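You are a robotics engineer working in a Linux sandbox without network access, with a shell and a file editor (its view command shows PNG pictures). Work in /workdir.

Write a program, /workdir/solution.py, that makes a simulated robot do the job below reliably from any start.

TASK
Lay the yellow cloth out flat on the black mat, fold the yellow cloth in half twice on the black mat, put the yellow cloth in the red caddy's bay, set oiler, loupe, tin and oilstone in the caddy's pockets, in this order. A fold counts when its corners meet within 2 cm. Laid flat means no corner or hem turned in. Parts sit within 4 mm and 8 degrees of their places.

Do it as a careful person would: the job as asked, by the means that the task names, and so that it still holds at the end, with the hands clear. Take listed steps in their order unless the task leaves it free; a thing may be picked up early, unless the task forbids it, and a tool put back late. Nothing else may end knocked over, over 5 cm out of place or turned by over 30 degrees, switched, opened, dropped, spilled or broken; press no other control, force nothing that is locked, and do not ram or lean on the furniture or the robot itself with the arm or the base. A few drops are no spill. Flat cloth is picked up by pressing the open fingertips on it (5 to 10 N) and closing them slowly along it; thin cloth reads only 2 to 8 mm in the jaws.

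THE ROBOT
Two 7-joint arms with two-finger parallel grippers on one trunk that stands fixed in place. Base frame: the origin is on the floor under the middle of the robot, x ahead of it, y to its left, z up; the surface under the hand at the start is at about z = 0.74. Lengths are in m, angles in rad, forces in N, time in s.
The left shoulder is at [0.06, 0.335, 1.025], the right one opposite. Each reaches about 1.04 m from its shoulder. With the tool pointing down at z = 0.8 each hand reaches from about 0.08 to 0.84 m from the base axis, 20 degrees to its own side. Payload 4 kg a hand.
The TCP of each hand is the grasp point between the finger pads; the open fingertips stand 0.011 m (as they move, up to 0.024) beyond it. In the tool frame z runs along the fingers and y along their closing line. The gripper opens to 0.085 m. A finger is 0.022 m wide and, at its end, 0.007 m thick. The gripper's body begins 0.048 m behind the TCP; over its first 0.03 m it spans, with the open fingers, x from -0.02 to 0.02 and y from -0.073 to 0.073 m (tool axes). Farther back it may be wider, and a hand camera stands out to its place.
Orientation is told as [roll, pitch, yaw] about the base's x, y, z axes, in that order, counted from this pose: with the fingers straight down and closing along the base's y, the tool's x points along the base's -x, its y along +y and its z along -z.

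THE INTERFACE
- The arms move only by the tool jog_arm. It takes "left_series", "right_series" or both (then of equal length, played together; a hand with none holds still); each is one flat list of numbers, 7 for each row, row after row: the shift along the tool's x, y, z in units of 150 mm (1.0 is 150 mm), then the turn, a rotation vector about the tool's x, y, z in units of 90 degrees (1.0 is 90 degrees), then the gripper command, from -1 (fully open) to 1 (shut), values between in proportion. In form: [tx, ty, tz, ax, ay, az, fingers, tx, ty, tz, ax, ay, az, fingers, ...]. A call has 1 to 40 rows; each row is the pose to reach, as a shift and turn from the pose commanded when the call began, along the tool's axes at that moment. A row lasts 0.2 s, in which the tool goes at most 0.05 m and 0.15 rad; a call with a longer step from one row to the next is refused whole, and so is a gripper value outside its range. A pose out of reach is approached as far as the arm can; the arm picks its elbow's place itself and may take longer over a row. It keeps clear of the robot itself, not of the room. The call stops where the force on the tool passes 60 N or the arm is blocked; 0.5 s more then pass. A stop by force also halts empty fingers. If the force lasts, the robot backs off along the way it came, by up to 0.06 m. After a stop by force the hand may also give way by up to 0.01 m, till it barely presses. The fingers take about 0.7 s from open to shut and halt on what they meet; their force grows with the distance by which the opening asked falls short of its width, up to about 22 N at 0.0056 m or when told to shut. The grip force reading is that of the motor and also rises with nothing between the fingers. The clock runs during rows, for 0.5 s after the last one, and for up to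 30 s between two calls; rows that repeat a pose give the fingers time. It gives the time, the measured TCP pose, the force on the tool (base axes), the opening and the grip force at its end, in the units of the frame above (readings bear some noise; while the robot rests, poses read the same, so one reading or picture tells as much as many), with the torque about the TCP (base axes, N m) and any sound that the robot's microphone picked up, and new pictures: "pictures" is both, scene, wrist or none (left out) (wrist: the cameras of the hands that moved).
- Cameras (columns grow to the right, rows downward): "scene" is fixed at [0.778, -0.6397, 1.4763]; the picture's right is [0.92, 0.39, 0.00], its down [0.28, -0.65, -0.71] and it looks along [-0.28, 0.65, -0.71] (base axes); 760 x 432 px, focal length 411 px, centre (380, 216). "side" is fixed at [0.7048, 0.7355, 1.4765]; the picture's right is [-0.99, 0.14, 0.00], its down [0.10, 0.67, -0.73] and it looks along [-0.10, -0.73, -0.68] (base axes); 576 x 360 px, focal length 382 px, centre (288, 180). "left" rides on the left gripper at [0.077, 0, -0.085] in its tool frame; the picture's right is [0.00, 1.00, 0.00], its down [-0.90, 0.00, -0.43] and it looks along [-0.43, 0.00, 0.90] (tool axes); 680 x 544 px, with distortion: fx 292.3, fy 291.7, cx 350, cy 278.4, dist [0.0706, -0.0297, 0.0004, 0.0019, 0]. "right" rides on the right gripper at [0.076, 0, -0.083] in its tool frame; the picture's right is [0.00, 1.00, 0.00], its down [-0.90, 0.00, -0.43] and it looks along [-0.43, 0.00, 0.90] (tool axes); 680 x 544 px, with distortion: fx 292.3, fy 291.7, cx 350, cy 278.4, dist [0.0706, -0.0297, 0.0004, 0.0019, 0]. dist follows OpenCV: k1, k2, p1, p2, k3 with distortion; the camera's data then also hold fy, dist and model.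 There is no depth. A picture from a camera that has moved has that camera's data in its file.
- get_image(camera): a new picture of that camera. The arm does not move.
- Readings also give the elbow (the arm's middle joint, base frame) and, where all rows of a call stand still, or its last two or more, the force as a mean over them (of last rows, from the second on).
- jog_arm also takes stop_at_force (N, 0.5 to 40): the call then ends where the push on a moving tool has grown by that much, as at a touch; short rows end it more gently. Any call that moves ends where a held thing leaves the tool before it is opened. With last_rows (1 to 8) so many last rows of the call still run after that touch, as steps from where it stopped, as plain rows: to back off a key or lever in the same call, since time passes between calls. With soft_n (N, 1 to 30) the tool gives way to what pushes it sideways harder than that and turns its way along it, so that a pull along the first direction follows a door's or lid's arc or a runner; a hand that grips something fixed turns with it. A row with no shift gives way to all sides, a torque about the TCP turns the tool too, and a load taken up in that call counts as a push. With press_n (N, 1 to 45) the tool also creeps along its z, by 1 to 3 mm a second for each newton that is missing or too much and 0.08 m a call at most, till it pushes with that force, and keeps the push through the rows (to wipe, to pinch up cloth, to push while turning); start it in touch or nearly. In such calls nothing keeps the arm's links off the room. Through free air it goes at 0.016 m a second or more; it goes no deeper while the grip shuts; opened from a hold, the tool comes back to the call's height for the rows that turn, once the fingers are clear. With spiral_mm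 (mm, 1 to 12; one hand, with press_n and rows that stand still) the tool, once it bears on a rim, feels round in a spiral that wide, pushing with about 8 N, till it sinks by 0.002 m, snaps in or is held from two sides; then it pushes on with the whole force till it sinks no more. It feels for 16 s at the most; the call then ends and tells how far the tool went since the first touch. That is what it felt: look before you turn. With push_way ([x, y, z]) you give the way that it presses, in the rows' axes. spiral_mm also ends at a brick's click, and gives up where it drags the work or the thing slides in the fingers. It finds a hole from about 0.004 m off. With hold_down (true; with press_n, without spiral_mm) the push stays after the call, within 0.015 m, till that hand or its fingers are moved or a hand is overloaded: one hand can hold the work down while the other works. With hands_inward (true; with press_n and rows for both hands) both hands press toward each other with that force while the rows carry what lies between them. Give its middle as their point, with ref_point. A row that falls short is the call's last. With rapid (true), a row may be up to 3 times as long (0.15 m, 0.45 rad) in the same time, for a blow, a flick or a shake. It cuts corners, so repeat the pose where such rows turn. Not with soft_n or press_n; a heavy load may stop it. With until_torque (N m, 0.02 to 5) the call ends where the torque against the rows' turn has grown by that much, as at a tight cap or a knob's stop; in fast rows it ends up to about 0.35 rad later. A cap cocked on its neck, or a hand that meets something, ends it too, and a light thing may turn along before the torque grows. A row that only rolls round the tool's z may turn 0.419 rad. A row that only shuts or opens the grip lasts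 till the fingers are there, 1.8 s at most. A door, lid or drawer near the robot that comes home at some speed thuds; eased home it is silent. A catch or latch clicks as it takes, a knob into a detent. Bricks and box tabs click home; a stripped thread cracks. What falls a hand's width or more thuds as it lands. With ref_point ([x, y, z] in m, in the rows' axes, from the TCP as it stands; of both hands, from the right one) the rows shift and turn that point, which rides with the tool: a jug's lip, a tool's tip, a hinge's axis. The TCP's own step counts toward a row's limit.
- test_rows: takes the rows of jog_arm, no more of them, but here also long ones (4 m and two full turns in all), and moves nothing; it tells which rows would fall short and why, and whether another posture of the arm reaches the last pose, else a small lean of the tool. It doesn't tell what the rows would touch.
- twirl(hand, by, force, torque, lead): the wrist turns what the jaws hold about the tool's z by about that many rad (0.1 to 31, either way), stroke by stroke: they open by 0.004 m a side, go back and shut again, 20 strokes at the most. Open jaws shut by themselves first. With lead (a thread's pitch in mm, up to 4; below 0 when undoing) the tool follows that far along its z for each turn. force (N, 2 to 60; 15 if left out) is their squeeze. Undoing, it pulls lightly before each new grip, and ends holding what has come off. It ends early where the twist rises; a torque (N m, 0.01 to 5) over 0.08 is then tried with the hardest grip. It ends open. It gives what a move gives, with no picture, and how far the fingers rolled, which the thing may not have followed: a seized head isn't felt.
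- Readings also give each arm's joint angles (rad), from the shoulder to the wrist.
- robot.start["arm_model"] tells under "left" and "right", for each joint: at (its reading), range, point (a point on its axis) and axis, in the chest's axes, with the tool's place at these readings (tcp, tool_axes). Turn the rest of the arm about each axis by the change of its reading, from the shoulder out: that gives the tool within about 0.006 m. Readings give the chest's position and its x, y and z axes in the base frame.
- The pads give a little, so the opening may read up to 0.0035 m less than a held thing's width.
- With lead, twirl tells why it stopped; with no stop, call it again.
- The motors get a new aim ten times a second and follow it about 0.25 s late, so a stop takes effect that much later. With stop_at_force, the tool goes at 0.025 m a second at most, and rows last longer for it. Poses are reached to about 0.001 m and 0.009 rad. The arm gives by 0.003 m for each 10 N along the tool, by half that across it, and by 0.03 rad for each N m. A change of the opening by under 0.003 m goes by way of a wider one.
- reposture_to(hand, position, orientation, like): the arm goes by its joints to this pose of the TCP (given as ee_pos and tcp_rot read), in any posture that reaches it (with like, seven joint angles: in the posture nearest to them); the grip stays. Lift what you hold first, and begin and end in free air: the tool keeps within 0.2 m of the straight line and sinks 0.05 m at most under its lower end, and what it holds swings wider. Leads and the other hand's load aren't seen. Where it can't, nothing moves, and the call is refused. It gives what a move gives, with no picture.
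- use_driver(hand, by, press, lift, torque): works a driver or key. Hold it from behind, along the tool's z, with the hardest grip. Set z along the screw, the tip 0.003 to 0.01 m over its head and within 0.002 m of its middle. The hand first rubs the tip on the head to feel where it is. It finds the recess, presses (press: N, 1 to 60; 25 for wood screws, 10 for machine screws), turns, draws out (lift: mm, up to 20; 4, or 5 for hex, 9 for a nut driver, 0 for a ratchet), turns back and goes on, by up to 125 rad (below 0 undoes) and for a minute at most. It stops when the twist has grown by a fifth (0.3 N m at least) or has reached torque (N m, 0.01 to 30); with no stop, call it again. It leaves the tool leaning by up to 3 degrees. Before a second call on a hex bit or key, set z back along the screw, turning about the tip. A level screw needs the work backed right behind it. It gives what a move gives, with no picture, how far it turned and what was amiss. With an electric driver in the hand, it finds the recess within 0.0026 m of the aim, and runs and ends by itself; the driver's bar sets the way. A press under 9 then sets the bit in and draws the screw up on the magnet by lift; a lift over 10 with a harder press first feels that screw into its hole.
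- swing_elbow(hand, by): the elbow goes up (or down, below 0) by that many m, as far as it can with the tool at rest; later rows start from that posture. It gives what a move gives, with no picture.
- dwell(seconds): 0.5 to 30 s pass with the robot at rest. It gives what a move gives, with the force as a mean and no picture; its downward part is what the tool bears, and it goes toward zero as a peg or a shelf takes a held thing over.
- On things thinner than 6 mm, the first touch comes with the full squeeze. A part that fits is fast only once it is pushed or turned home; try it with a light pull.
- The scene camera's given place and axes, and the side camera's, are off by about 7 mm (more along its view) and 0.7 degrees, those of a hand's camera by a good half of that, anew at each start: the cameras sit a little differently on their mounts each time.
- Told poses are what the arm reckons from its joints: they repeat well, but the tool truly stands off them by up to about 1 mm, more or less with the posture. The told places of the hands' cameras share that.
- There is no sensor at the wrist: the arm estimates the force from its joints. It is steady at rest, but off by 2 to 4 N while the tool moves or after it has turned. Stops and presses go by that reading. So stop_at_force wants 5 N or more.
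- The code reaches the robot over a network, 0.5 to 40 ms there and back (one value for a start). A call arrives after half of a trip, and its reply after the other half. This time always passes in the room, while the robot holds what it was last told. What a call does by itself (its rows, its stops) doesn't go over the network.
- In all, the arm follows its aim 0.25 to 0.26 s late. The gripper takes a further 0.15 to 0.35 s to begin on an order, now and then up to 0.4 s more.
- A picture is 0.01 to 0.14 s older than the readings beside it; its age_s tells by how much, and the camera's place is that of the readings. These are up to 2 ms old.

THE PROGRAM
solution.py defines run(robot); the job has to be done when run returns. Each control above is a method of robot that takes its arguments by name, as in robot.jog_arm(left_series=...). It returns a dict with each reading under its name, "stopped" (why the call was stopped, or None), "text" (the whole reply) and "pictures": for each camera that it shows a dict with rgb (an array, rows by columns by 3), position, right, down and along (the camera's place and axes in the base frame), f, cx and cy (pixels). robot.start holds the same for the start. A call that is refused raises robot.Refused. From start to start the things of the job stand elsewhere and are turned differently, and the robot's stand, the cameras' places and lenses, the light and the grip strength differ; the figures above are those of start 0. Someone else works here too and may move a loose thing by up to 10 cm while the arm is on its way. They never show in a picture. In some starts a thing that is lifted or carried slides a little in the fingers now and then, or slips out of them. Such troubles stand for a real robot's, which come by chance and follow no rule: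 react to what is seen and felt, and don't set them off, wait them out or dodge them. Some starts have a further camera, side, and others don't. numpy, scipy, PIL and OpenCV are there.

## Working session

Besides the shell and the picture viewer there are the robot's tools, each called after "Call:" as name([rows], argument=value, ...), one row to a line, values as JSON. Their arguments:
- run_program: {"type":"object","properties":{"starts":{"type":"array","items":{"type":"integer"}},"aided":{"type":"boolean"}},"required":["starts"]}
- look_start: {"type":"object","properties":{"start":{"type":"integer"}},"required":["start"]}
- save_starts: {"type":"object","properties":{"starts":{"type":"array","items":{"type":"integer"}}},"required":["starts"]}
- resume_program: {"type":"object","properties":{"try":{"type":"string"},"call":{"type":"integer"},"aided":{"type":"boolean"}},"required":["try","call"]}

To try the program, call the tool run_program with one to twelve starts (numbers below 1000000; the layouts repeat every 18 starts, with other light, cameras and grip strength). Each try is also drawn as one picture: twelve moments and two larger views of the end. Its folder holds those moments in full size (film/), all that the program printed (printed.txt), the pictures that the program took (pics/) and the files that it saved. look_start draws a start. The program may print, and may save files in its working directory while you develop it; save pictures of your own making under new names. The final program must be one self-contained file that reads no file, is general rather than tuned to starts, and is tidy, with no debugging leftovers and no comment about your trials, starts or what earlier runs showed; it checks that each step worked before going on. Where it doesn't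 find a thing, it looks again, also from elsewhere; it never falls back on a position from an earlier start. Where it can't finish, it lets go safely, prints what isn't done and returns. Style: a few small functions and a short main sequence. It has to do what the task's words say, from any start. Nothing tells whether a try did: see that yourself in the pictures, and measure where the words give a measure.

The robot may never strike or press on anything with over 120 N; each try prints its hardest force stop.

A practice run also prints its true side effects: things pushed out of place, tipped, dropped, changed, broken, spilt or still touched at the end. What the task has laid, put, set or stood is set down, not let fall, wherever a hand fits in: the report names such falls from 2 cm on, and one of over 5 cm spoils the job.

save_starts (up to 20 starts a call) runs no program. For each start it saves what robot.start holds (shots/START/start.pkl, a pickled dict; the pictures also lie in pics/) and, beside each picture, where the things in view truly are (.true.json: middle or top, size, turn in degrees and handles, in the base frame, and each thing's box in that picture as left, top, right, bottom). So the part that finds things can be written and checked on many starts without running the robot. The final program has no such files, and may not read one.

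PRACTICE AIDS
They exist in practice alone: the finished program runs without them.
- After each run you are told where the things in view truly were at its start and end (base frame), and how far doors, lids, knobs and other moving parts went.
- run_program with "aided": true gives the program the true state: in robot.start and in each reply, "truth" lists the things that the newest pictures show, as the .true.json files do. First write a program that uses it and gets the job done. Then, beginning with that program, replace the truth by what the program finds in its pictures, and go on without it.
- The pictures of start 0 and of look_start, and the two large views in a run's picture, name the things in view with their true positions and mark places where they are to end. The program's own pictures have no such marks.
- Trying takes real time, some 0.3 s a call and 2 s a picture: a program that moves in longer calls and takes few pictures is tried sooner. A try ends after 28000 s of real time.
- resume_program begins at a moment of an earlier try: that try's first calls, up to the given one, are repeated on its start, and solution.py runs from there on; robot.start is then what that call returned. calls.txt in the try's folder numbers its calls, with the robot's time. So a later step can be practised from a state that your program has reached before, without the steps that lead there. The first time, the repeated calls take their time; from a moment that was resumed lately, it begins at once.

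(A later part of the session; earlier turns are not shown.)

```bash
cd /workdir; ls dev; wc -l dev/*.py; cat dev/a_head.py dev/b_motion.py
```

```text
a_head.py
b_motion.py
c_vision.py
d_cloth.py
dbg.py
e1.py
e10.py
e11.py
e12.py
e13.py
e14.py
e15.py
e16.py
e17.py
e18.py
e19.py
e2.py
e20.py
e21.py
e22.py
e3.py
e4.py
e5.py
e6.py
e7.py
e8.py
e9.py
e_parts.py
ev.py
fake.py
last.sh
lib0.py
lint.py
mk.sh
mont.py
off.py
old_d_cloth.py
res.py
seq.py
show.sh
t_mat.py
x2.sh
x_common.py
    90 dev/a_head.py
   189 dev/b_motion.py
   196 dev/c_vision.py
   447 dev/d_cloth.py
    61 dev/dbg.py
    19 dev/e1.py
    38 dev/e10.py
    21 dev/e11.py
    21 dev/e12.py
    49 dev/e13.py
    35 dev/e14.py
    43 dev/e15.py
    23 dev/e16.py
    26 dev/e17.py
    19 dev/e18.py
    26 dev/e19.py
    30 dev/e2.py
    27 dev/e20.py
    81 dev/e21.py
     8 dev/e22.py
    35 dev/e3.py
    29 dev/e4.py
    43 dev/e5.py
    47 dev/e6.py
    15 dev/e7.py
    23 dev/e8.py
    24 dev/e9.py
   264 dev/e_parts.py
    13 dev/ev.py
    23 dev/fake.py
    71 dev/lib0.py
    10 dev/lint.py
    16 dev/mont.py
    26 dev/off.py
   246 dev/old_d_cloth.py
     5 dev/res.py
    12 dev/seq.py
     7 dev/t_mat.py
    61 dev/x_common.py
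  2419 total
"""Spread and fold the yellow cloth, lay it in the caddy, then fill the caddy's pockets."""
import itertools
from collections import namedtuple

import cv2
import numpy as np
from scipy import ndimage
from scipy.optimize import least_squares
from scipy.spatial.transform import Rotation

HANDS = ("left", "right")
SHOULDER = {"left": np.array([0.06, 0.335, 1.025]), "right": np.array([0.06, -0.335, 1.025])}
UPPER_ARM, FOREARM = 0.421, 0.314
ARM_REACH = 0.716       # shoulder to wrist, elbow still a little bent
HAND_LENGTH = 0.31      # wrist to TCP
FULL_GAP = 0.085
EMPTY = 0.0006          # shut fingers that read less hold nothing
FINGER_ROW = 305        # below this row a hand's picture shows its own fingers
MAX_LEAN = 0.72         # more would bring the hand's body down on the table
TABLE_Z = 0.74
MAT_Z = 0.743
MAT_SIDE = 0.4
HEMS = np.array([0.276, 0.296])
PINCH_GAP = 0.038
CADDY_SIDES = np.array([0.264, 0.24])
FLOOR_Z, STRIP_Z = 0.744, 0.76      # the caddy's floor, and the top of its strip of pockets
BAY = np.array([0.032, 0.0])        # the bay's middle in the caddy's frame
BAY_SIDES = np.array([0.192, 0.232])

# Colours are ranges of hue, saturation and brightness, in pictures scaled so that the mat is MAT_GREY.
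MAT_GREY = 60
YELLOW = (33, 62), (0.42, 1), (40, 999)
RED = (-12, 11), (0.42, 1), (15, 999)
CREAM = (28, 62), (0.13, 0.4), (85, 999)
BLACK = (0, 360), (0, 0.45), (0, 85)
GLASS = (188, 216), (0.14, 0.5), (50, 999)
BLUE = (205, 238), (0.17, 0.68), (50, 999)
ORANGE = (12, 31), (0.42, 1), (45, 999)

# A part has `sides` (one figure if round) at the height `level`, where the fingers take it `bite` deep. Its pocket
# has the sides `hole` and lies at `pocket`; the hand fits in there at `heading` and `lean` (caddy's frame).
Part = namedtuple("Part", "name colours sides level height bite pocket hole heading lean")
PARTS = OILER, LOUPE, TIN, OILSTONE = (
    Part("oiler", (CREAM, RED), (0.04,), 0.066, 0.118, 0.015, (-0.1, 0.092), (0.0425,), 0.0, 0.0),
    Part("loupe", (GLASS, BLACK), (0.033,), 0.039, 0.04, 0.016, (-0.1, 0.0485), (0.031,), np.pi / 2, 0.4),
    Part("tin", (BLUE,), (0.05,), 0.032, 0.032, 0.013, (-0.1, -0.002), (0.0525,), 0.63, 0.0),
    Part("oilstone", (ORANGE,), (0.025, 0.07), 0.025, 0.025, 0.011, (-0.1, -0.0775), (0.028, 0.073), np.pi / 2, 0.0))


class Failure(Exception):
    """A step of the job cannot be finished."""


# ---------------------------------------------------------------- geometry

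def unit(v):
    return np.asarray(v, float) / max(np.linalg.norm(v), 1e-9)


def direction(angle):
    return np.array([np.cos(angle), np.sin(angle)])


def bearing(v):
    return float(np.arctan2(v[1], v[0]))


def wrap(angle, period=2 * np.pi):
    return (angle + period / 2) % period - period / 2


def leftward(v):
    return np.array([-v[1], v[0]])


def from_frame(frame, points):
    """Base coordinates of points given in a flat frame (x, y, angle)."""
    ahead = direction(frame[2])
    return np.asarray(points, float) @ np.array([ahead, leftward(ahead)]) + frame[:2]


def to_frame(frame, points):
    ahead = direction(frame[2])
    return (np.asarray(points, float) - frame[:2]) @ np.array([ahead, leftward(ahead)]).T


def at_height(points, z):
    points = np.asarray(points, float)
    return np.concatenate([points, np.broadcast_to(z, points.shape[:-1])[..., None]], -1)


# ---------------------------------------------------------------- motion
# A pose is [x, y, z, heading, lean x, lean y, gap]. The heading is the side on which the
# hand's camera stands; the lean is how far, and which way, the fingers point off the vertical.

def pose(xy, z, heading, gap, lean=(0.0, 0.0)):
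    return np.array([xy[0], xy[1], z, heading, lean[0], lean[1], gap])


def changed(p, dz=0.0, shift=(0.0, 0.0), gap=None):
    return pose(p[:2] + shift, p[2] + dz, p[3], p[6] if gap is None else gap, p[4:6])


def tool_axes(p):
    turn = Rotation.from_rotvec([p[5], -p[4], 0]) * Rotation.from_euler("z", p[3])
    return turn.as_matrix() @ np.diag([1.0, -1.0, -1.0])


def outward(hand, xy):
    return bearing(np.asarray(xy[:2]) - SHOULDER[hand][:2])


def arm_joints(hand, p):
    """Where the elbow and the wrist are, with the elbow held up."""
    wrist = p[:3] - HAND_LENGTH * tool_axes(p)[:, 2]
    span = np.linalg.norm(wrist - SHOULDER[hand])
    along = unit(wrist - SHOULDER[hand])
    ahead = min((UPPER_ARM ** 2 - FOREARM ** 2 + span ** 2) / (2 * span), UPPER_ARM)
    up = unit([0, 0, 1] - along[2] * along)
    return SHOULDER[hand] + ahead * along + np.sqrt(UPPER_ARM ** 2 - ahead ** 2) * up, wrist


def reachable(hand, p):
    elbow, wrist = arm_joints(hand, p)
    return np.linalg.norm(wrist - SHOULDER[hand]) <= ARM_REACH and unit(wrist - elbow) @ tool_axes(p)[:, 2] > -0.25


def body(hand, p):
    """Balls [x, y, z, radius] that cover the fingers, the hand with its cameras and the forearm."""
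    finger, knuckle = p[6] / 2 + 0.004, 0.038 + p[6] / 8
    balls = [(0.055, 0, -0.165, 0.045), (0, 0, -0.11, 0.045), (0, 0, -0.17, 0.048), (0, 0, -0.24, 0.05)]
    for side in (-1, 1):
        balls += [(0, side * finger, 0.01, 0.013), (0, side * (finger + 0.008), -0.025, 0.02),
                  (0, side * knuckle, -0.065, 0.028), (side * 0.072, 0, -0.095, 0.03)]
    balls = np.array(balls)
    balls[:, :3] = balls[:, :3] @ tool_axes(p).T + p[:3]
    return np.vstack([balls, at_height(np.linspace(*arm_joints(hand, p), 6), 0.055)])


def clearance(balls, others):
    apart = np.linalg.norm(balls[:, None, :3] - others[:, :3], axis=2)
    return np.min(apart - balls[:, 3:] - others[:, 3], initial=1.0)


def arms_apart(poses):
    return clearance(*(body(hand, poses[hand]) for hand in HANDS))


def leaned(hand, p, way=None):
    """The pose with just enough added lean, outward or along `way`, to be within reach."""
    way = direction(outward(hand, p)) if way is None else way
    p = p.copy()
    while not reachable(hand, p) and np.linalg.norm(p[4:6]) < 1.5:
        p[4:6] += 0.02 * way
    return p


def rest_pose(hand):
    """A pose beside the work, out of the other arm's way."""
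    return pose(SHOULDER[hand][:2] * [1, 1.1] + [0.4, 0], 1.05, 0.0, FULL_GAP)


def other(hand):
    return HANDS[hand == "left"]


def nearest_hand(xy):
    return min(HANDS, key=lambda hand: np.linalg.norm(xy[:2] - SHOULDER[hand][:2]))


class Rig:
    """The robot, moved by poses in the base frame."""

    def __init__(self, robot):
        self.robot = robot
        self.state = robot.start
        self.heading = {hand: outward(hand, robot.start[hand + "_ee_pos"]) + side * robot.start[hand + "_joint angles"][6]
                        for hand, side in zip(HANDS, (-1, 1))}
        self.grip = {hand: FULL_GAP for hand in HANDS}
        self.cameras = {}

    def gap(self, hand):
        return self.state[hand + "_finger_gap"]

    def pose(self, hand):
        """The measured pose, with the gap that was last asked for."""
        turn = Rotation.from_euler("xyz", self.state[hand + "_tcp_rot"])
        fingers = turn.apply([0, 0, -1])
        lean = unit(fingers[:2]) * np.arccos(np.clip(-fingers[2], -1, 1))
        side = (Rotation.from_rotvec([-lean[1], lean[0], 0]) * turn).apply([-1, 0, 0])
        heading = self.heading[hand] + wrap(bearing(side) - self.heading[hand])
        place = self.state[hand + "_ee_pos"]
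        return pose(place, place[2], heading, self.grip[hand], lean)

    def play(self, rows, **options):
        """Run one pose a row for each hand given; tells whether it ran without a stop."""
        for first in range(0, len(next(iter(rows.values()))), 40):
            series = {}
            for hand, poses in rows.items():
                start = self.pose(hand)
                axes = tool_axes(start)
                numbers = []
                for p in poses[first:first + 40]:
                    numbers += list(axes.T @ (p[:3] - start[:3]) / 0.15)
                    numbers += list(Rotation.from_matrix(axes.T @ tool_axes(p)).as_rotvec() / (np.pi / 2))
                    numbers.append(np.clip(1 - 2 * p[6] / FULL_GAP, -1, 1))
                    self.heading[hand], self.grip[hand] = p[3], p[6]
                series[hand + "_series"] = [float(n) for n in numbers]
            self.state = self.robot.jog_arm(**series, **options)
            dbg_call(self, rows, first, options)  #DBG
            if self.state["stopped"]:
                return False
        return True

    def rows_through(self, paths, speed=0.24):
        last = {hand: self.pose(hand) for hand in paths}
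        rows = {hand: [] for hand in paths}
        for goals in zip(*paths.values()):
            steps = [goal - last[hand] for hand, goal in zip(paths, goals)]
            count = max(max(np.linalg.norm(s[:3]) / (0.2 * speed), np.linalg.norm(s[3:6]) / 0.125) for s in steps)
            for hand, goal in zip(paths, goals):
                rows[hand] += list(np.linspace(last[hand], goal, int(count) + 2)[1:])
                last[hand] = goal
        return rows

    def arms_meet(self, rows):
        now = {hand: self.pose(hand) for hand in HANDS}
        least = min(arms_apart({**now, **dict(zip(rows, row))}) for row in zip(*rows.values()))
        return least < min(0.0, arms_apart(now) - 0.005)

    def move(self, paths, speed=0.24, hold=0, **options):
        """Lead the hands through their waypoints, in step with each other."""
        rows = self.rows_through(paths, speed)
        if self.arms_meet(rows):
            raise Failure("the arms would have met")
        rows = {hand: poses + poses[-1:] * hold for hand, poses in rows.items()}
        for _ in range(4):
            if self.play(rows, **options):
                return True
            # Cloth that slides off an open finger also ends a call; the move then goes on.
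            hand = next(iter(rows))
            if "left the tool" not in self.state["stopped"] or any(self.gap(h) < EMPTY and self.grip[h] == 0 for h in rows):
                break
            reached = np.argmin([np.linalg.norm(p[:6] - self.pose(hand)[:6]) for p in rows[hand]])
            rows = self.rows_through({hand: poses[reached:] for hand, poses in rows.items()})
        return False

    def travel(self, goals):
        """Take empty hands to poses in free air; where their ways cross, one draws back first."""
        paths = {hand: [goal] for hand, goal in goals.items()}
        for hand in sorted(HANDS, key=lambda hand: hand in goals):
            if self.arms_meet(self.rows_through(paths)):
                self.go(hand, rest_pose(hand))
        self.move(paths)
        for hand, goal in goals.items():
            if np.linalg.norm(self.pose(hand)[:3] - goal[:3]) > 0.015:
                self.unwind(hand)
                self.go(hand, goal)

    def unwind(self, hand):
        """Bring an arm that is caught at a joint's limit back to its plain posture."""
        dbg("UNWIND", hand, self.state[hand + "_joint angles"])  #DBG
        try:
            self.state = self.robot.reposture_to(
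                hand=hand, position=[float(v) for v in rest_pose(hand)[:3]], orientation=[0.0, 0.0, np.pi],
                like=[0.0, 0.2, 0.0, 1.7, 0.0, 1.25, 0.0])
            dbg_truth(self.state)  #DBG
            self.heading[hand] = 0.0
        except self.robot.Refused:
            self.go(hand, rest_pose(hand))

    def go(self, hand, *waypoints, **options):
        return self.move({hand: waypoints}, **options)

    def picture(self, camera):
        reply = self.robot.get_image(camera=camera)
        dbg_truth(reply)  #DBG
        return View(reply["pictures"][camera], *self.cameras.get(camera, ()))
```

```bash
cd /workdir; cat dev/c_vision.py
```

```text
# ---------------------------------------------------------------- pictures

class View:
    """A picture with its camera; `mount` corrects the camera's turn and place in its own axes, `gain` its colours."""

    def __init__(self, data, mount=(0.0,) * 6, gain=1.0):
        told = Rotation.from_matrix(np.array([data["right"], data["down"], data["along"]], float).T)
        self.data = data
        self.rgb = np.float32(np.asarray(data["rgb"]) * gain)
        self.axes = (told * Rotation.from_rotvec(mount[:3])).as_matrix()
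        self.eye = np.asarray(data["position"], float) + told.apply(mount[3:])
        self.focal = np.array([data["f"], data.get("fy", data["f"])])
        self.centre = np.array([data["cx"], data["cy"]]) - 0.5
        self.dist = np.asarray(data.get("dist", np.zeros(5)), float)

    def pixels(self, points):
        local = (np.asarray(points) - self.eye) @ self.axes
        x, y = np.moveaxis(local[..., :2] / np.maximum(local[..., 2:], 1e-3), -1, 0)
        k1, k2, p1, p2, k3 = self.dist
        r2 = np.minimum(x * x + y * y, 2.6)
        gain = 1 + r2 * (k1 + r2 * (k2 + r2 * k3))
        bent = np.stack([x * gain + p2 * r2, y * gain + p1 * r2], -1)
        bent += np.stack([x, y], -1) * np.clip(2 * (p1 * y + p2 * x), -0.1, 0.1)[..., None]
        return bent * self.focal + self.centre

    def ground(self, pixels, z):
        """Where the rays through these pixels meet the level z."""
        bent = (np.asarray(pixels, float).reshape(-1, 1, 2) - self.centre) / self.focal
        rays = at_height(cv2.undistortPoints(bent, np.eye(3), self.dist)[:, 0], 1.0) @ self.axes.T
        return self.eye[:2] + rays[:, :2] * ((z - self.eye[2]) / rays[:, 2])[:, None]

    def sample(self, points, image=None):
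        """The picture's values at a two-dimensional array of points; zero outside the picture."""
        image = self.rgb if image is None else image
        where = np.clip(self.pixels(points), -9, 9999).astype(np.float32)
        return cv2.remap(image.astype(np.float32), where, None, cv2.INTER_LINEAR)

    def mask(self, colour):
        """Where the picture has this colour, given as ranges of hue, saturation and brightness."""
        (hue_from, hue_to), (pale, deep), (dark, bright) = colour
        hue, sat, val = np.moveaxis(cv2.cvtColor(cv2.GaussianBlur(self.rgb, (0, 0), 0.6), cv2.COLOR_RGB2HSV), -1, 0)
        return ((hue - hue_from) % 360 <= hue_to - hue_from) & (pale <= sat) & (sat <= deep) & (dark <= val) & (val < bright)


class Plan:
    """A square grid on a level plane, to see pictures as from straight above."""

    def __init__(self, middle, half, z, step):
        self.origin, self.step = np.asarray(middle[:2]) - half, step
        ticks = np.arange(int(2 * half / step) + 1) * step
        self.points = at_height(np.stack(np.meshgrid(ticks, ticks), -1) + self.origin, z)

    def outlines(self, mask):
        """The outlines of the mask's patches, largest first, counter-clockwise, in metres."""
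        found = cv2.findContours(mask.astype(np.uint8), cv2.RETR_LIST, cv2.CHAIN_APPROX_NONE)[0]
        found = sorted((c for c in found if cv2.contourArea(c, True) < -8), key=cv2.contourArea, reverse=True)
        return [c[::-1, 0] * self.step + self.origin for c in found]


def area(outline):
    return cv2.contourArea(np.float32(outline))


def box_of(outline):
    """The smallest rectangle round an outline: its frame and its two sides."""
    middle, sides, angle = cv2.minAreaRect(np.float32(outline))
    return np.array([*middle, np.radians(angle)]), np.array(sides)


def viewpoint(hand, target, distance, twist, gap):
    """A pose from which the hand's camera sees the target clear of the fingers."""
    way = outward(hand, target)
    for lean in np.arange(0, 1.2, 0.03):
        p = pose(target, MAT_Z, way + twist, gap, lean * direction(way))
        p[:3] -= tool_axes(p) @ [0.077 - 0.12 * distance, 0, distance - 0.085]
        if reachable(hand, p):
            break
    return p


def look(rig, hand, target, distance, twist=0.0):
    """A picture of the target from this hand, the other hand standing back."""
    gap = FULL_GAP if rig.grip[hand] else 0.0
    rig.travel({hand: viewpoint(hand, target[:2], distance, twist, gap), other(hand): aside(other(hand), target)})
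    return rig.picture(hand)


def search(rig, name, spot, near, distance):
    """What `spot` finds in a picture of the place; failing that, in wider pictures from round about."""
    for shift in (None, (0, 0), (0, -0.22), (0, 0.22), (-0.15, 0), (0.15, 0)):
        target = np.clip(near[:2] + (shift or 0), [0.3, -0.8], [0.8, 0.6])
        found = spot(look(rig, nearest_hand(target), target, 0.56 if shift else distance))
        if found is not None:
            return found
    raise Failure(f"the {name} was not found")


def aside(hand, target):
    """A waiting pose between the target and the hand's rest, clear of the other hand and of its view."""
    side = 1 if hand == "left" else -1
    place = np.array([0.45, side * max(side * target[1] + 0.36, 0.05)])
    return pose(place, 1.0, outward(hand, place), FULL_GAP)


# ---------------------------------------------------------------- the mat

def spot_mat(view):
    """The rough frame of the dark square in a picture, or None."""
    plan = Plan((0.6, 0.0), 1.0, MAT_Z, 0.005)
    light = cv2.GaussianBlur(view.sample(plan.points).max(-1), (0, 0), 0.8)
    best, best_fill = None, 0.8
    for level in range(30, 150, 8):
        dark = cv2.morphologyEx(np.uint8((light < level) & (light > 0)), cv2.MORPH_OPEN, np.ones((7, 7)))
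        for outline in plan.outlines(dark)[:6]:
            frame, sides = box_of(outline)
            fill = area(outline) / sides.prod() - np.abs(sides - MAT_SIDE).max()
            if np.abs(sides - MAT_SIDE).max() < 0.03 and fill > best_fill:
                best, best_fill = np.array([*frame[:2], wrap(frame[2], np.pi / 2)]), fill
    return best


def steepest(values, blur):
    """For each row of samples, the fractional index of its steepest rise, and that rise."""
    rise = ndimage.gaussian_filter1d(values, blur, axis=1, order=1, mode="nearest")
    rows, best = np.arange(len(rise)), rise[:, 1:-1].argmax(1) + 1
    before, peak, after = (rise[rows, best + k] for k in (-1, 0, 1))
    return best + np.clip((after - before) / (4 * peak - 2 * before - 2 * after + 1e-9), -0.5, 0.5), peak


def mat_edge_pixels(view, mat, span):
    """For each side of the mat, the pixels where dark turns to light within `span` of it."""
    across = MAT_SIDE / 2 + np.arange(-span, span, 0.0005)
    along = np.linspace(-0.47, 0.47, 40) * MAT_SIDE
    sides = []
    for side in range(4):
        frame = mat + [0, 0, side * np.pi / 2]
        values = view.sample(at_height(from_frame(frame, np.stack(np.meshgrid(across, along), -1)), MAT_Z))[..., 1]
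        edge = np.stack([across[0] + 0.0005 * steepest(values, 4)[0], along], 1)
        pixels = view.pixels(at_height(from_frame(frame, edge), MAT_Z))
        clear = (values.min(1) > 3) & (values[:, -3:].sum(1) > 1.4 * values[:, :3].sum(1))
        sides.append(pixels[clear & (pixels[:, 1] < FINGER_ROW)])
    return sides


def fit_mount(views, mat):
    """The camera's mount correction and the mat's frame that agree best with all views of the mat."""
    def misfit(x):
        errors = [x[:3] * 0.05, x[3:6] * 0.08]
        for view, sides in zip(views, edges):
            view = View(view.data, x[:6])
            for side, pixels in enumerate(sides):
                frame = x[6:] + [0, 0, side * np.pi / 2]
                z = TABLE_Z if to_frame(frame, view.eye[:2])[0] > MAT_SIDE / 2 else MAT_Z
                if len(pixels):
                    errors.append(to_frame(frame, view.ground(pixels, z))[:, 0] - MAT_SIDE / 2)
        return np.concatenate(errors) * 1000

    x = np.concatenate([np.zeros(6), mat])
    for span in (0.035, 0.015, 0.01, 0.01):
        edges = [mat_edge_pixels(View(view.data, x[:6]), x[6:], span) for view in views]
        fit = least_squares(misfit, x, loss="cauchy", f_scale=span * 80, x_scale=0.01)
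        x = fit.x
    dbg("mount", np.round(x, 4).tolist(), len(fit.fun), np.median(np.abs(fit.fun)).round(2))  #DBG
    if np.sum(np.abs(fit.fun) < 1) < 60 * len(views):
        raise Failure("the mat's edges could not be measured")
    return x[:6], x[6:]


def find_mat(rig):
    """Turn the cameras outward and look for the mat, from further places if need be."""
    views = [View(data) for data in rig.robot.start["pictures"].values()]
    rig.move({hand: [rig.pose(hand) * [1, 1, 1, 0.6, 1, 1, 1]] for hand in HANDS})
    rig.travel({hand: rest_pose(hand) for hand in HANDS})
    for hand, y in ((None, 0), ("scene", 0), ("left", 0.2), ("right", -0.2), ("left", 0.5), ("right", -0.5)):
        if hand:
            views = [look(rig, hand, (0.68, y), 0.6) if hand in HANDS else rig.picture(hand)]
        for view in views:
            mat = spot_mat(view)
            if mat is not None:
                return mat
    raise Failure("the black mat was not found")


def calibrate(rig, mat):
    """Learn each hand camera's mount and colour cast from views of the mat; gives the mat's exact frame."""
    for hand in HANDS:
        turn = np.sign(rig.pose(hand)[3] - outward(hand, mat))
        views = [look(rig, hand, mat[:2] + shift, distance, twist * turn) for shift, distance, twist in
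                 (((0, 0), 0.46, 1.5), ((-0.02, 0.14), 0.55, 0), ((-0.02, -0.14), 0.42, 0), ((0, 0), 0.46, -1.5))]
        nearer = spot_mat(views[1])
        mount, mat = fit_mount(views, mat if nearer is None else nearer)
        grey = np.median([view.sample(Plan(mat, 0.14, MAT_Z, 0.005).points) for view in views], axis=(0, 1, 2))
        rig.cameras[hand] = mount, MAT_GREY / grey
    return mat
```

```bash
cd /workdir; cat dev/d_cloth.py
```

```text
# ---------------------------------------------------------------- seeing the cloth

def resampled(outline, step=0.002):
    closed = ndimage.gaussian_filter1d(outline, 1.5, axis=0, mode="wrap")
    closed = np.vstack([closed, closed[:1]])
    run = np.concatenate([[0], np.cumsum(np.linalg.norm(np.diff(closed, axis=0), axis=1))])
    ticks = np.arange(0, run[-1], step)
    return np.stack([np.interp(ticks, run, closed[:, k]) for k in (0, 1)], 1)


def cloth_outline(view, near, half=0.4, step=0.001):
    """The outline of the broadest yellow patch, a point every 2 mm, or None."""
    plan = Plan(near, half, MAT_Z + 0.002, step)
    mask = np.uint8(view.sample(plan.points, view.mask(YELLOW)) > 0.5)
    broad = cv2.distanceTransform(mask, cv2.DIST_L2, 3) * step
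    if broad.max() < 0.016:
        return None
    labels = cv2.connectedComponents(mask)[1]
    return resampled(plan.outlines(labels == labels.flat[broad.argmax()])[0])


def look_at_cloth(rig, near, hand=None):
    view = look(rig, hand or nearest_hand(near), near, 0.46)
    outline = cloth_outline(view, near)
    LAST[:] = [view, np.r_[near[:2], 0], outline]  #DBG
    return outline


def openness(outline):
    return area(outline) / HEMS.prod()


def depth_in(outline, point):
    return cv2.pointPolygonTest(np.float32(outline), tuple(map(float, point)), True)


def on_mat(mat, outline, margin=0.004):
    return np.abs(to_frame(mat, outline)).max() < MAT_SIDE / 2 - margin


def corners_of(outline):
    """The four corners of a roughly oblong outline: near right, far right, far left, near left."""
    frame = box_of(outline)[0]
    local = to_frame([*frame[:2], wrap(frame[2], np.pi / 2)], outline)
    return outline[np.argmax(local @ np.array([[-1, 1, 1, -1], [-1, -1, 1, 1]]), axis=0)]


def misshape(outline, shapes):
    """By how much the outline's sides, corner to corner, differ from the nearest of these oblongs."""
    corners = corners_of(outline)
    sides = np.linalg.norm(corners - np.roll(corners, -1, 0), axis=1) + 0.004
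    return min(np.abs(sides - np.tile(shape, 2)[::way]).max() for shape in shapes for way in (1, -1))


def lies_flat(mat, outline):
    dbg("FLAT?", round(openness(outline), 3), round(misshape(outline, [HEMS]), 4), on_mat(mat, outline))  #DBG
    return on_mat(mat, outline) and openness(outline) > 0.96 and misshape(outline, [HEMS]) < 0.009


class Tip:
    """A point of the cloth's outline, with the outline's inner angle there and the way inward."""

    def __init__(self, outline, index, arm=14):
        self.outline, self.index = outline, index % len(outline)
        self.point = outline[self.index]
        start = bearing(outline[(index + arm) % len(outline)] - self.point)
        self.angle = (bearing(outline[self.index - arm] - self.point) - start) % (2 * np.pi)
        self.inward = start + self.angle / 2

    def spot(self, heading, gap):
        """The nearest place at which both open fingertips are on the cloth."""
        finger = leftward(direction(heading)) * (gap / 2 + 0.002)
        for depth, swerve in itertools.product(np.arange(0.016, 0.038, 0.002), (0, -0.2, 0.2, -0.4, 0.4)):
            spot = self.point + depth * direction(self.inward + swerve)
            if min(depth_in(self.outline, spot + side * finger) for side in (-1, 1)) > 0.003:
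                return spot
        return self.point + 0.02 * direction(self.inward)


def tips_of(outline, widest=2.5):
    tips = [Tip(outline, index) for index in range(len(outline))]
    least = ndimage.minimum_filter1d([tip.angle for tip in tips], 21, mode="wrap")
    return [tip for tip, angle in zip(tips, least) if tip.angle == angle < widest]


def hem_doubt(first, second):
    """How little the outline from one tip on to the next looks like a whole hem with two clean corners."""
    run = np.roll(first.outline, -first.index, 0)[:(second.index - first.index) % len(first.outline)]
    chord = second.point - first.point
    bulge = np.abs((run - first.point) @ leftward(unit(chord))).max()
    length = np.linalg.norm(chord) + 0.004
    misfit = max(HEMS[0] - length, 0) / 0.02 + max(length - HEMS[1], 0) / 0.006
    skew = sum(max((tip.angle - 1.65) / 0.3, (1.45 - tip.angle) / 0.6, 0) ** 2 for tip in (first, second))
    return misfit ** 2 + (bulge / 0.014) ** 2 + skew


def pairs_to_try(outline, held):
    """Pairs of tips to lift the cloth by, best first: likely hems, then tips that lie far apart."""
    ranked = []
    for first, second in itertools.permutations(tips_of(outline), 2):
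        length = np.linalg.norm(first.point - second.point)
        again = all(any(np.linalg.norm(tip.point - xy) < 0.06 for xy in held) for tip in (first, second))
        doubt = hem_doubt(first, second) + again * (20 if openness(outline) < 0.65 else 3) + 8 * (len(held) == 1)
        if doubt < (9 if openness(outline) < 0.75 else 20):
            ranked.append((doubt - 20, True, (first, second)))
        if first.angle < second.angle and length > 0.19:
            cost = 20 - 30 * length + 20 * again + max(first.angle, 1.6) + max(second.angle, 1.6)
            if length < 0.35:
                ranked.append((cost, False, (first, second)))
            elif second.angle > 1.15:
                # Held on its diagonal, the cloth would fold with one free corner hiding the other.
                beside = [Tip(outline, second.index + step) for step in (-38, 38)]
                ranked += [(cost + abs(tip.angle - np.pi), False, (first, tip)) for tip in beside]
    return sorted(ranked, key=lambda entry: entry[0])


# ---------------------------------------------------------------- handling the cloth

# The cloth is lifted to `hang` plus `over`, turned by `turn`, and drawn down over `run` along `way` to `end`.
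Lay = namedtuple("Lay", "end way run hang turn over", defaults=[0.0])


def finger_reach(gap):
    """How far the fingertips stand beyond the TCP."""
    return 0.025 - 2.4 * max(gap - 0.012, 0) ** 2


def tips_at(p):
    return p[:3] + finger_reach(p[6]) * tool_axes(p)[:, 2]


def regapped(p, gap):
    """The pose with another gap and the fingertips as far out as before."""
    place = tips_at(p) - finger_reach(gap) * tool_axes(p)[:, 2]
    return pose(place, place[2], p[3], gap, p[4:6])


def tips_pose(xy, z, heading, gap, lean):
    """The pose with the fingertips at xy and their lowest edge at z."""
    p = pose(xy, z, heading, gap, lean)
    axes = tool_axes(p)
    p[:3] -= finger_reach(gap) * axes[:, 2]
    p[2] += np.abs(axes[2, :2]) @ [0.011, 0.007 + gap / 2]
    return p


def on_tips(hand, xy, z, heading, gap, way=None, lean=(0.0, 0.0)):
    """The same, with as much added lean, outward or along `way`, as reach requires."""
    way = direction(outward(hand, xy)) if way is None else way
    for more in np.arange(0, 1.5, 0.02):
        p = tips_pose(xy, z, heading, gap, lean + more * way)
        if reachable(hand, p):
            break
    return p


def level_pinch(hand, xy, heading, gap, turn=0.0):
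    """A pose with both fingertips level on the cloth, the wrist free to turn on by `turn`."""
    out = outward(hand, xy)
    twist = wrap(heading - out, np.pi)
    way = direction(out + twist)
    p = on_tips(hand, xy, MAT_Z, out + wrap(twist + turn / 2, np.pi) - turn / 2, gap, way)
    return on_tips(hand, xy + way * min(0.04 * np.linalg.norm(p[4:6]), 0.008), MAT_Z, p[3], gap, way)


def tip_pinch(hand, tip, gap, turn=0.0):
    """A pose to pinch across a tip, turned off that as little as reach allows."""
    out = outward(hand, tip.point)
    for heading in out + wrap(tip.inward - out, np.pi) * np.linspace(1, 0, 11):
        p = level_pinch(hand, tip.spot(heading, gap), heading, gap, turn)
        if np.linalg.norm(p[4:6]) < 0.55:
            break
    return p


def feasible(stations, obstacles):
    """Whether the hands can take each of these sets of poses, clear of each other and of the things about."""
    for poses in stations:
        for hand, p in poses.items():
            too_flat = p[2] < MAT_Z + 0.06 and np.linalg.norm(p[4:6]) > MAX_LEAN
            if too_flat or not reachable(hand, p) or clearance(body(hand, p), obstacles) < 0.003:
                return False
        if len(poses) == 2 and arms_apart(poses) < 0.008:
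            return False
    return True


def carry(rig, stations, **options):
    return rig.move({hand: [poses[hand] for poses in stations] for hand in stations[0]}, **options)


def raised(poses, dz, gap=None):
    return {hand: changed(p, dz=dz, gap=gap) if dz < 0.04 else leaned(hand, changed(p, dz=dz, gap=gap))
            for hand, p in poses.items()}


def middle_of(poses):
    return np.mean([tips_at(p)[:2] for p in poses.values()], axis=0)


def moved(poses, place, turn, height):
    """The poses shifted and turned as one, so that the middle of their fingertips is at this place."""
    return {hand: on_tips(hand, from_frame([*place, turn], tips_at(p)[:2] - middle_of(poses)),
                          MAT_Z + height, p[3] + turn, p[6]) for hand, p in poses.items()}


def lay_stations(poses, lay):
    """The way up until the cloth hangs free, and the slanting way down that draws it out."""
    start, top = lay.end - lay.run * lay.way, lay.hang + lay.over
    up = [moved(poses, middle_of(poses), 0, part * top) for part in (0.5, 1)]
    up += [moved(poses, start + part * (middle_of(poses) - start), (1 - part) * lay.turn, top) for part in (0.5, 0)]
    down = [moved(poses, start + part * lay.run * lay.way, lay.turn, height * lay.hang + 0.003)
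            for part, height in ((0, 1), (0.33, 0.76), (0.9, 0.1), (1, 0))]
    return up, down


def can_lay(poses, lay, obstacles):
    return feasible([poses, raised(poses, 0.12)], obstacles) and feasible(sum(lay_stations(poses, lay), []), obstacles)


def holding(rig, hands):
    return [hand for hand in hands if 0.0005 < rig.gap(hand) < 0.016]


def touch_down(rig, poses):
    """Bring the open fingertips down to the cloth; false if they meet something under it."""
    rig.travel({**{other(hand): aside(other(hand), p) for hand, p in poses.items()}, **raised(poses, 0.12)})
    carry(rig, [raised(poses, 0.055)], speed=0.12)
    return carry(rig, [raised(poses, dz) for dz in (0.03, 0.006)], stop_at_force=10)


def downward(rig, hands):
    """Straight down, in the tools' axes."""
    return unit(-sum(tool_axes(rig.pose(hand))[2] for hand in hands)).tolist()


def shut_along(rig, creep, force=9):
    """Press the fingertips down and shut them slowly, each hand going along with the cloth that it gathers."""
    rows, count = {}, int(max(map(rig.gap, creep)) / 0.0035) + 2
    for hand, way in creep.items():
        p = changed(rig.pose(hand), gap=rig.gap(hand))
        rows[hand] = [regapped(changed(p, shift=(p[6] - gap) / 2 * way), gap)
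                      for gap in np.pad(np.linspace(p[6], 0, count), 2, "edge")]
    return rig.play(rows, press_n=force, push_way=downward(rig, creep))


def rise(rig, hands, *heights, gap=None, **options):
    return carry(rig, [raised({hand: rig.pose(hand) for hand in hands}, dz, gap) for dz in heights], **options)


def pinch(rig, poses, creep=None):
    """Press the open fingertips on the cloth, shut them along it and lift a little; true if all hands hold it."""
    if touch_down(rig, poses):
        any(shut_along(rig, creep or dict.fromkeys(poses, np.zeros(2))) for _ in range(4))
        if len(holding(rig, poses)) == len(poses):
            rise(rig, poses, 0.022, gap=0, speed=0.04)
            if len(holding(rig, poses)) == len(poses):
                return True
    dbg("PINCH FAILED")  #DBG
    let_go(rig, poses)
    return False


def let_go(rig, hands):
    """Open and rise; gives the places of the fingertips."""
    poses = {hand: rig.pose(hand) for hand in hands}
    gap = max([PINCH_GAP] + [rig.gap(hand) + 0.008 for hand in hands if rig.grip[hand] == 0])
    carry(rig, [raised(poses, 0, gap)])
    carry(rig, [raised(poses, dz, gap) for dz in (0.015, 0.035, 0.12)])
    return [tips_at(p)[:2] for p in poses.values()]


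def lay_out(rig, mat, hands, lay):
    """Lay the held cloth down and let go; a hand that is left holding it alone trails it over the mat."""
    up, down = lay_stations({hand: rig.pose(hand) for hand in hands}, lay)
    speed = 0.04 + 0.45 * lay.hang
    if not (carry(rig, up, speed=speed, hold=3) and carry(rig, down, speed=speed)):
        dbg("SLIP", rig.state["stopped"])  #DBG
        left = holding(rig, hands)
        if len(hands) == 2 and len(left) == 1:
            rig.go(other(left[0]), aside(other(left[0]), mat))
            return lay_out(rig, mat, left, trail(mat, left[0], rig.pose(left[0])))
    return let_go(rig, hands)


# ---------------------------------------------------------------- spreading

def side_of(mat):
    """1 if the mat lies to the left, else -1."""
    return 1 if nearest_hand(mat) == "left" else -1


def trail(mat, hand, p):
    """A one-handed lay along the mat's diagonal."""
    way = direction(mat[2] + side_of(mat) * np.pi / 4)
    way, run = (way, 0.44) if hand == nearest_hand(mat) else (-way, 0.25)
    end = mat[:2] + 0.18 * way
    return Lay(end, way, run, 0.39, outward(hand, end) - p[3], 0.12)


def plan_drape(mat, tips, is_hem, gap, obstacles):
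    """Pinch poses at two tips and the lay that is to follow, or None if the hands cannot do it."""
    plans = []
    for left, right in (tips, tips[::-1]):
        line = left.point - right.point
        if is_hem:
            body_beyond = (left.outline.mean(0) - right.point) @ leftward(line) < 0
            way, run = direction(mat[2]) * (-1 if body_beyond else 1), 0.335
            end = from_frame(mat, [-0.165 if body_beyond else 0.14, -0.025 * side_of(mat)])
        else:
            way, run = direction(mat[2] - side_of(mat) * np.pi / 4), 0.29
            end = mat[:2] + 0.04 * way
        across = bearing(leftward(way)) % np.pi
        poses = {hand: tip_pinch(hand, tip, gap, wrap(across - bearing(line))) for hand, tip in zip(HANDS, (left, right))}
        lay = Lay(end, way, run, 0.305, wrap(across - bearing(tips_at(poses["left"]) - tips_at(poses["right"]))))
        if abs(lay.turn) < 2.2 and can_lay(poses, lay, obstacles):
            plans.append((max(np.linalg.norm(p[4:6]) for p in poses.values()) + 0.1 * abs(lay.turn), poses, lay))
    return min(plans, key=lambda plan: plan[0])[1:] if plans else None


def spread_hands(rig, by):
    line = unit(rig.pose("left")[:2] - rig.pose("right")[:2])
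    return {hand: leaned(hand, changed(rig.pose(hand), shift=side * by / 2 * line)) for hand, side in zip(HANDS, (1, -1))}


def pull_taut(rig, most, obstacles):
    """Move the hands apart until the cloth between them pulls, then ease off."""
    for part in (1, 0.6, 0.2):
        if feasible([spread_hands(rig, part * most)], obstacles):
            carry(rig, [spread_hands(rig, part * most)], speed=0.01, stop_at_force=5)
            break
    carry(rig, [spread_hands(rig, -0.004)])
    dbg("TAUT", most, np.linalg.norm(rig.pose("left")[:2] - rig.pose("right")[:2]))  #DBG


def drape(rig, mat, outline, held, gap, obstacles):
    """Let the cloth hang between both hands and lay it out; gives where they let go, None without a fit pair of tips."""
    for cost, is_hem, tips in pairs_to_try(outline, held)[:10]:
        plan = plan_drape(mat, tips, is_hem, gap, obstacles)
        dbg("PAIR", round(cost, 2), is_hem, [(np.round(t.point, 3).tolist(), round(t.angle, 2)) for t in tips], plan is not None)  #DBG
        if plan:
            dbg_cloth(f"{'hem' if is_hem else 'far'} {cost:.1f}", *LAST, [tips_at(p) for p in plan[0].values()])  #DBG
            if not pinch(rig, plan[0]):
                return []
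            length = np.linalg.norm(tips[0].point - tips[1].point)
            pull_taut(rig, np.clip((0.3 if is_hem else 0.39) - length, 0.005, 0.08), obstacles)
            return lay_out(rig, mat, HANDS, plan[1]) if len(holding(rig, HANDS)) == 2 else let_go(rig, HANDS)
    return None


def shake_out(rig, mat, outline, held, gap, obstacles, skip=0):
    """Let the cloth hang from one hand by an outlying tip and trail it over the mat."""
    away = np.mean(held or outline, axis=0)
    plans = []
    for hand in (nearest_hand(mat), other(nearest_hand(mat))):
        for tip in sorted(tips_of(outline, np.pi), key=lambda tip: 0.04 * tip.angle - np.linalg.norm(tip.point - away)):
            poses = {hand: tip_pinch(hand, tip, gap)}
            if feasible([poses], obstacles + [0, 0, 0, 0.008]):
                plans.append((hand, poses))
    if not plans:
        raise Failure("no hand can get at the cloth")
    hand, poses = plans[skip % len(plans)]
    dbg_cloth("one", *LAST, [tips_at(poses[hand])])  #DBG
    return lay_out(rig, mat, [hand], trail(mat, hand, poses[hand])) if pinch(rig, poses) else []


def smooth(rig, mat, outline, way, obstacles):
    """Draw the cloth over the mat by its near (-1) or far (1) corners, which pulls the wrinkles out."""
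    corners = corners_of(outline)
    leading = corners[[3, 0] if way < 0 else [2, 1]]
    spots = [corner + 0.036 * unit(corners.mean(0) - corner) for corner in leading]
    poses = {hand: on_tips(hand, spot, MAT_Z, outward(hand, spot), 0.02) for hand, spot in zip(HANDS, spots)}
    turn = wrap(mat[2] + np.pi / 2 - bearing(leading[0] - leading[1]))
    dbg_cloth(f"drag {way}", *LAST, spots)  #DBG
    for reach in ((-0.158, -0.145, -0.13) if way < 0 else (0.14, 0.12, 0.1)):
        ends = moved(poses, from_frame(mat, [reach, -0.025 * side_of(mat)]), turn, 0.0)
        if feasible([poses, ends], obstacles):
            if touch_down(rig, poses):
                carry(rig, [raised(poses, -0.0005)], speed=0.02, hold=1)
                halfway = moved(poses, (middle_of(poses) + middle_of(ends)) / 2, turn / 2, 0.0)
                carry(rig, [raised(halfway, -0.0005), raised(ends, -0.0005)], speed=0.05)
            carry(rig, [raised({hand: rig.pose(hand) for hand in HANDS}, dz) for dz in (0.02, 0.12)])
            return


def spread(rig, mat, near):
    """Work the cloth until it lies flat on the near part of the mat; gives its outline."""
    held, drags, misses, stalls = [], 0, 0, 0
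    for _ in range(14):
        outline = look_at_cloth(rig, near)
        obstacles = true_obstacles()
        nearer_half = to_frame(mat, box_of(outline)[0][:2])[0] < -0.015
        if lies_flat(mat, outline) and nearer_half:
            return outline
        square_on = abs(wrap(box_of(outline)[0][2] - mat[2], np.pi / 2)) < 0.3
        if openness(outline) > 0.84 and square_on and drags < (2 if nearer_half else 3):
            smooth(rig, mat, outline, 1 if nearer_half else -1, obstacles)
            held, drags = [], drags + 1
            continue
        gap = PINCH_GAP + 0.007 * (misses % 3)
        stalls = stalls + 1 if len(held) == 2 and openness(outline) < 0.58 and not misses else stalls * (len(held) == 2)
        ends = drape(rig, mat, outline, held, gap, obstacles) if on_mat(mat, outline.mean(0)) and stalls < 3 else None
        if ends is None:
            ends = shake_out(rig, mat, outline, held, gap, obstacles, misses)
        held, drags, misses = ends or held, 0, 0 if ends else misses + 1
        near = mat if ends else near
    raise Failure("the cloth could not be laid flat")


# ---------------------------------------------------------------- folding

def fold_once(rig, mat, outline, obstacles):
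    """Pinch the middles of the side hems, so that the halves hang together, and lay them down."""
    corners = corners_of(outline)
    middles = corners[2:].mean(0), corners[:2].mean(0)
    line = unit(middles[0] - middles[1])
    poses = {}
    for hand, middle, side in zip(HANDS, middles, (1, -1)):
        spot = middle - side * (0.016 - depth_in(outline, middle)) * line
        poses[hand] = level_pinch(hand, spot, bearing(line), 0.055)
    lay = Lay(from_frame(mat, [0.0, -0.025 * side_of(mat)]), direction(mat[2]), 0.19, 0.145,
              wrap(mat[2] + np.pi / 2 - bearing(line)))
    dbg_cloth(f"fold1 {can_lay(poses, lay, obstacles)}", *LAST, [tips_at(p) for p in poses.values()])  #DBG
    return can_lay(poses, lay, obstacles) and pinch(rig, poses) and lay_out(rig, mat, HANDS, lay)


def fold_again(rig, mat, outline, obstacles):
    """Pinch the strip across its middle, so that its ends hang together, and lay it down."""
    corners, hand = corners_of(outline), nearest_hand(mat)
    across = bearing(corners[2:].mean(0) - corners[:2].mean(0)) - np.pi / 2
    poses = {hand: level_pinch(hand, corners.mean(0), across, 0.07)}
    lay = Lay(from_frame(mat, [-0.06, 0.03]), leftward(direction(mat[2])), 0.2, 0.16, wrap(mat[2] - across))
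    dbg_cloth(f"fold2 {misshape(outline, [HEMS * [0.5, 1], HEMS * [1, 0.5]]):.3f}", *LAST, [tips_at(p) for p in poses.values()])  #DBG
    return can_lay(poses, lay, obstacles) and pinch(rig, poses) and lay_out(rig, mat, [hand], lay)


def stow(rig, mat, outline, bay, obstacles):
    """Take the folded cloth by its four corners together and lay it in the bay."""
    corners = corners_of(outline)
    inward = bearing(corners[2] - corners[0])
    way = -direction(bay[2] + np.pi / 4)
    poses = {"right": level_pinch("right", corners[0] + 0.034 * direction(inward), inward, 0.04)}
    lay = Lay(bay[:2] + 0.072 * way, way, 0.22, 0.195, wrap(bearing(-way) - inward), 0.03)
    dbg_cloth(f"stow {misshape(outline, [HEMS / 2]):.3f}", *LAST, [tips_at(p) for p in poses.values()])  #DBG
    return can_lay(poses, lay, obstacles) and pinch(rig, poses) and lay_out(rig, mat, ["right"], lay)
```

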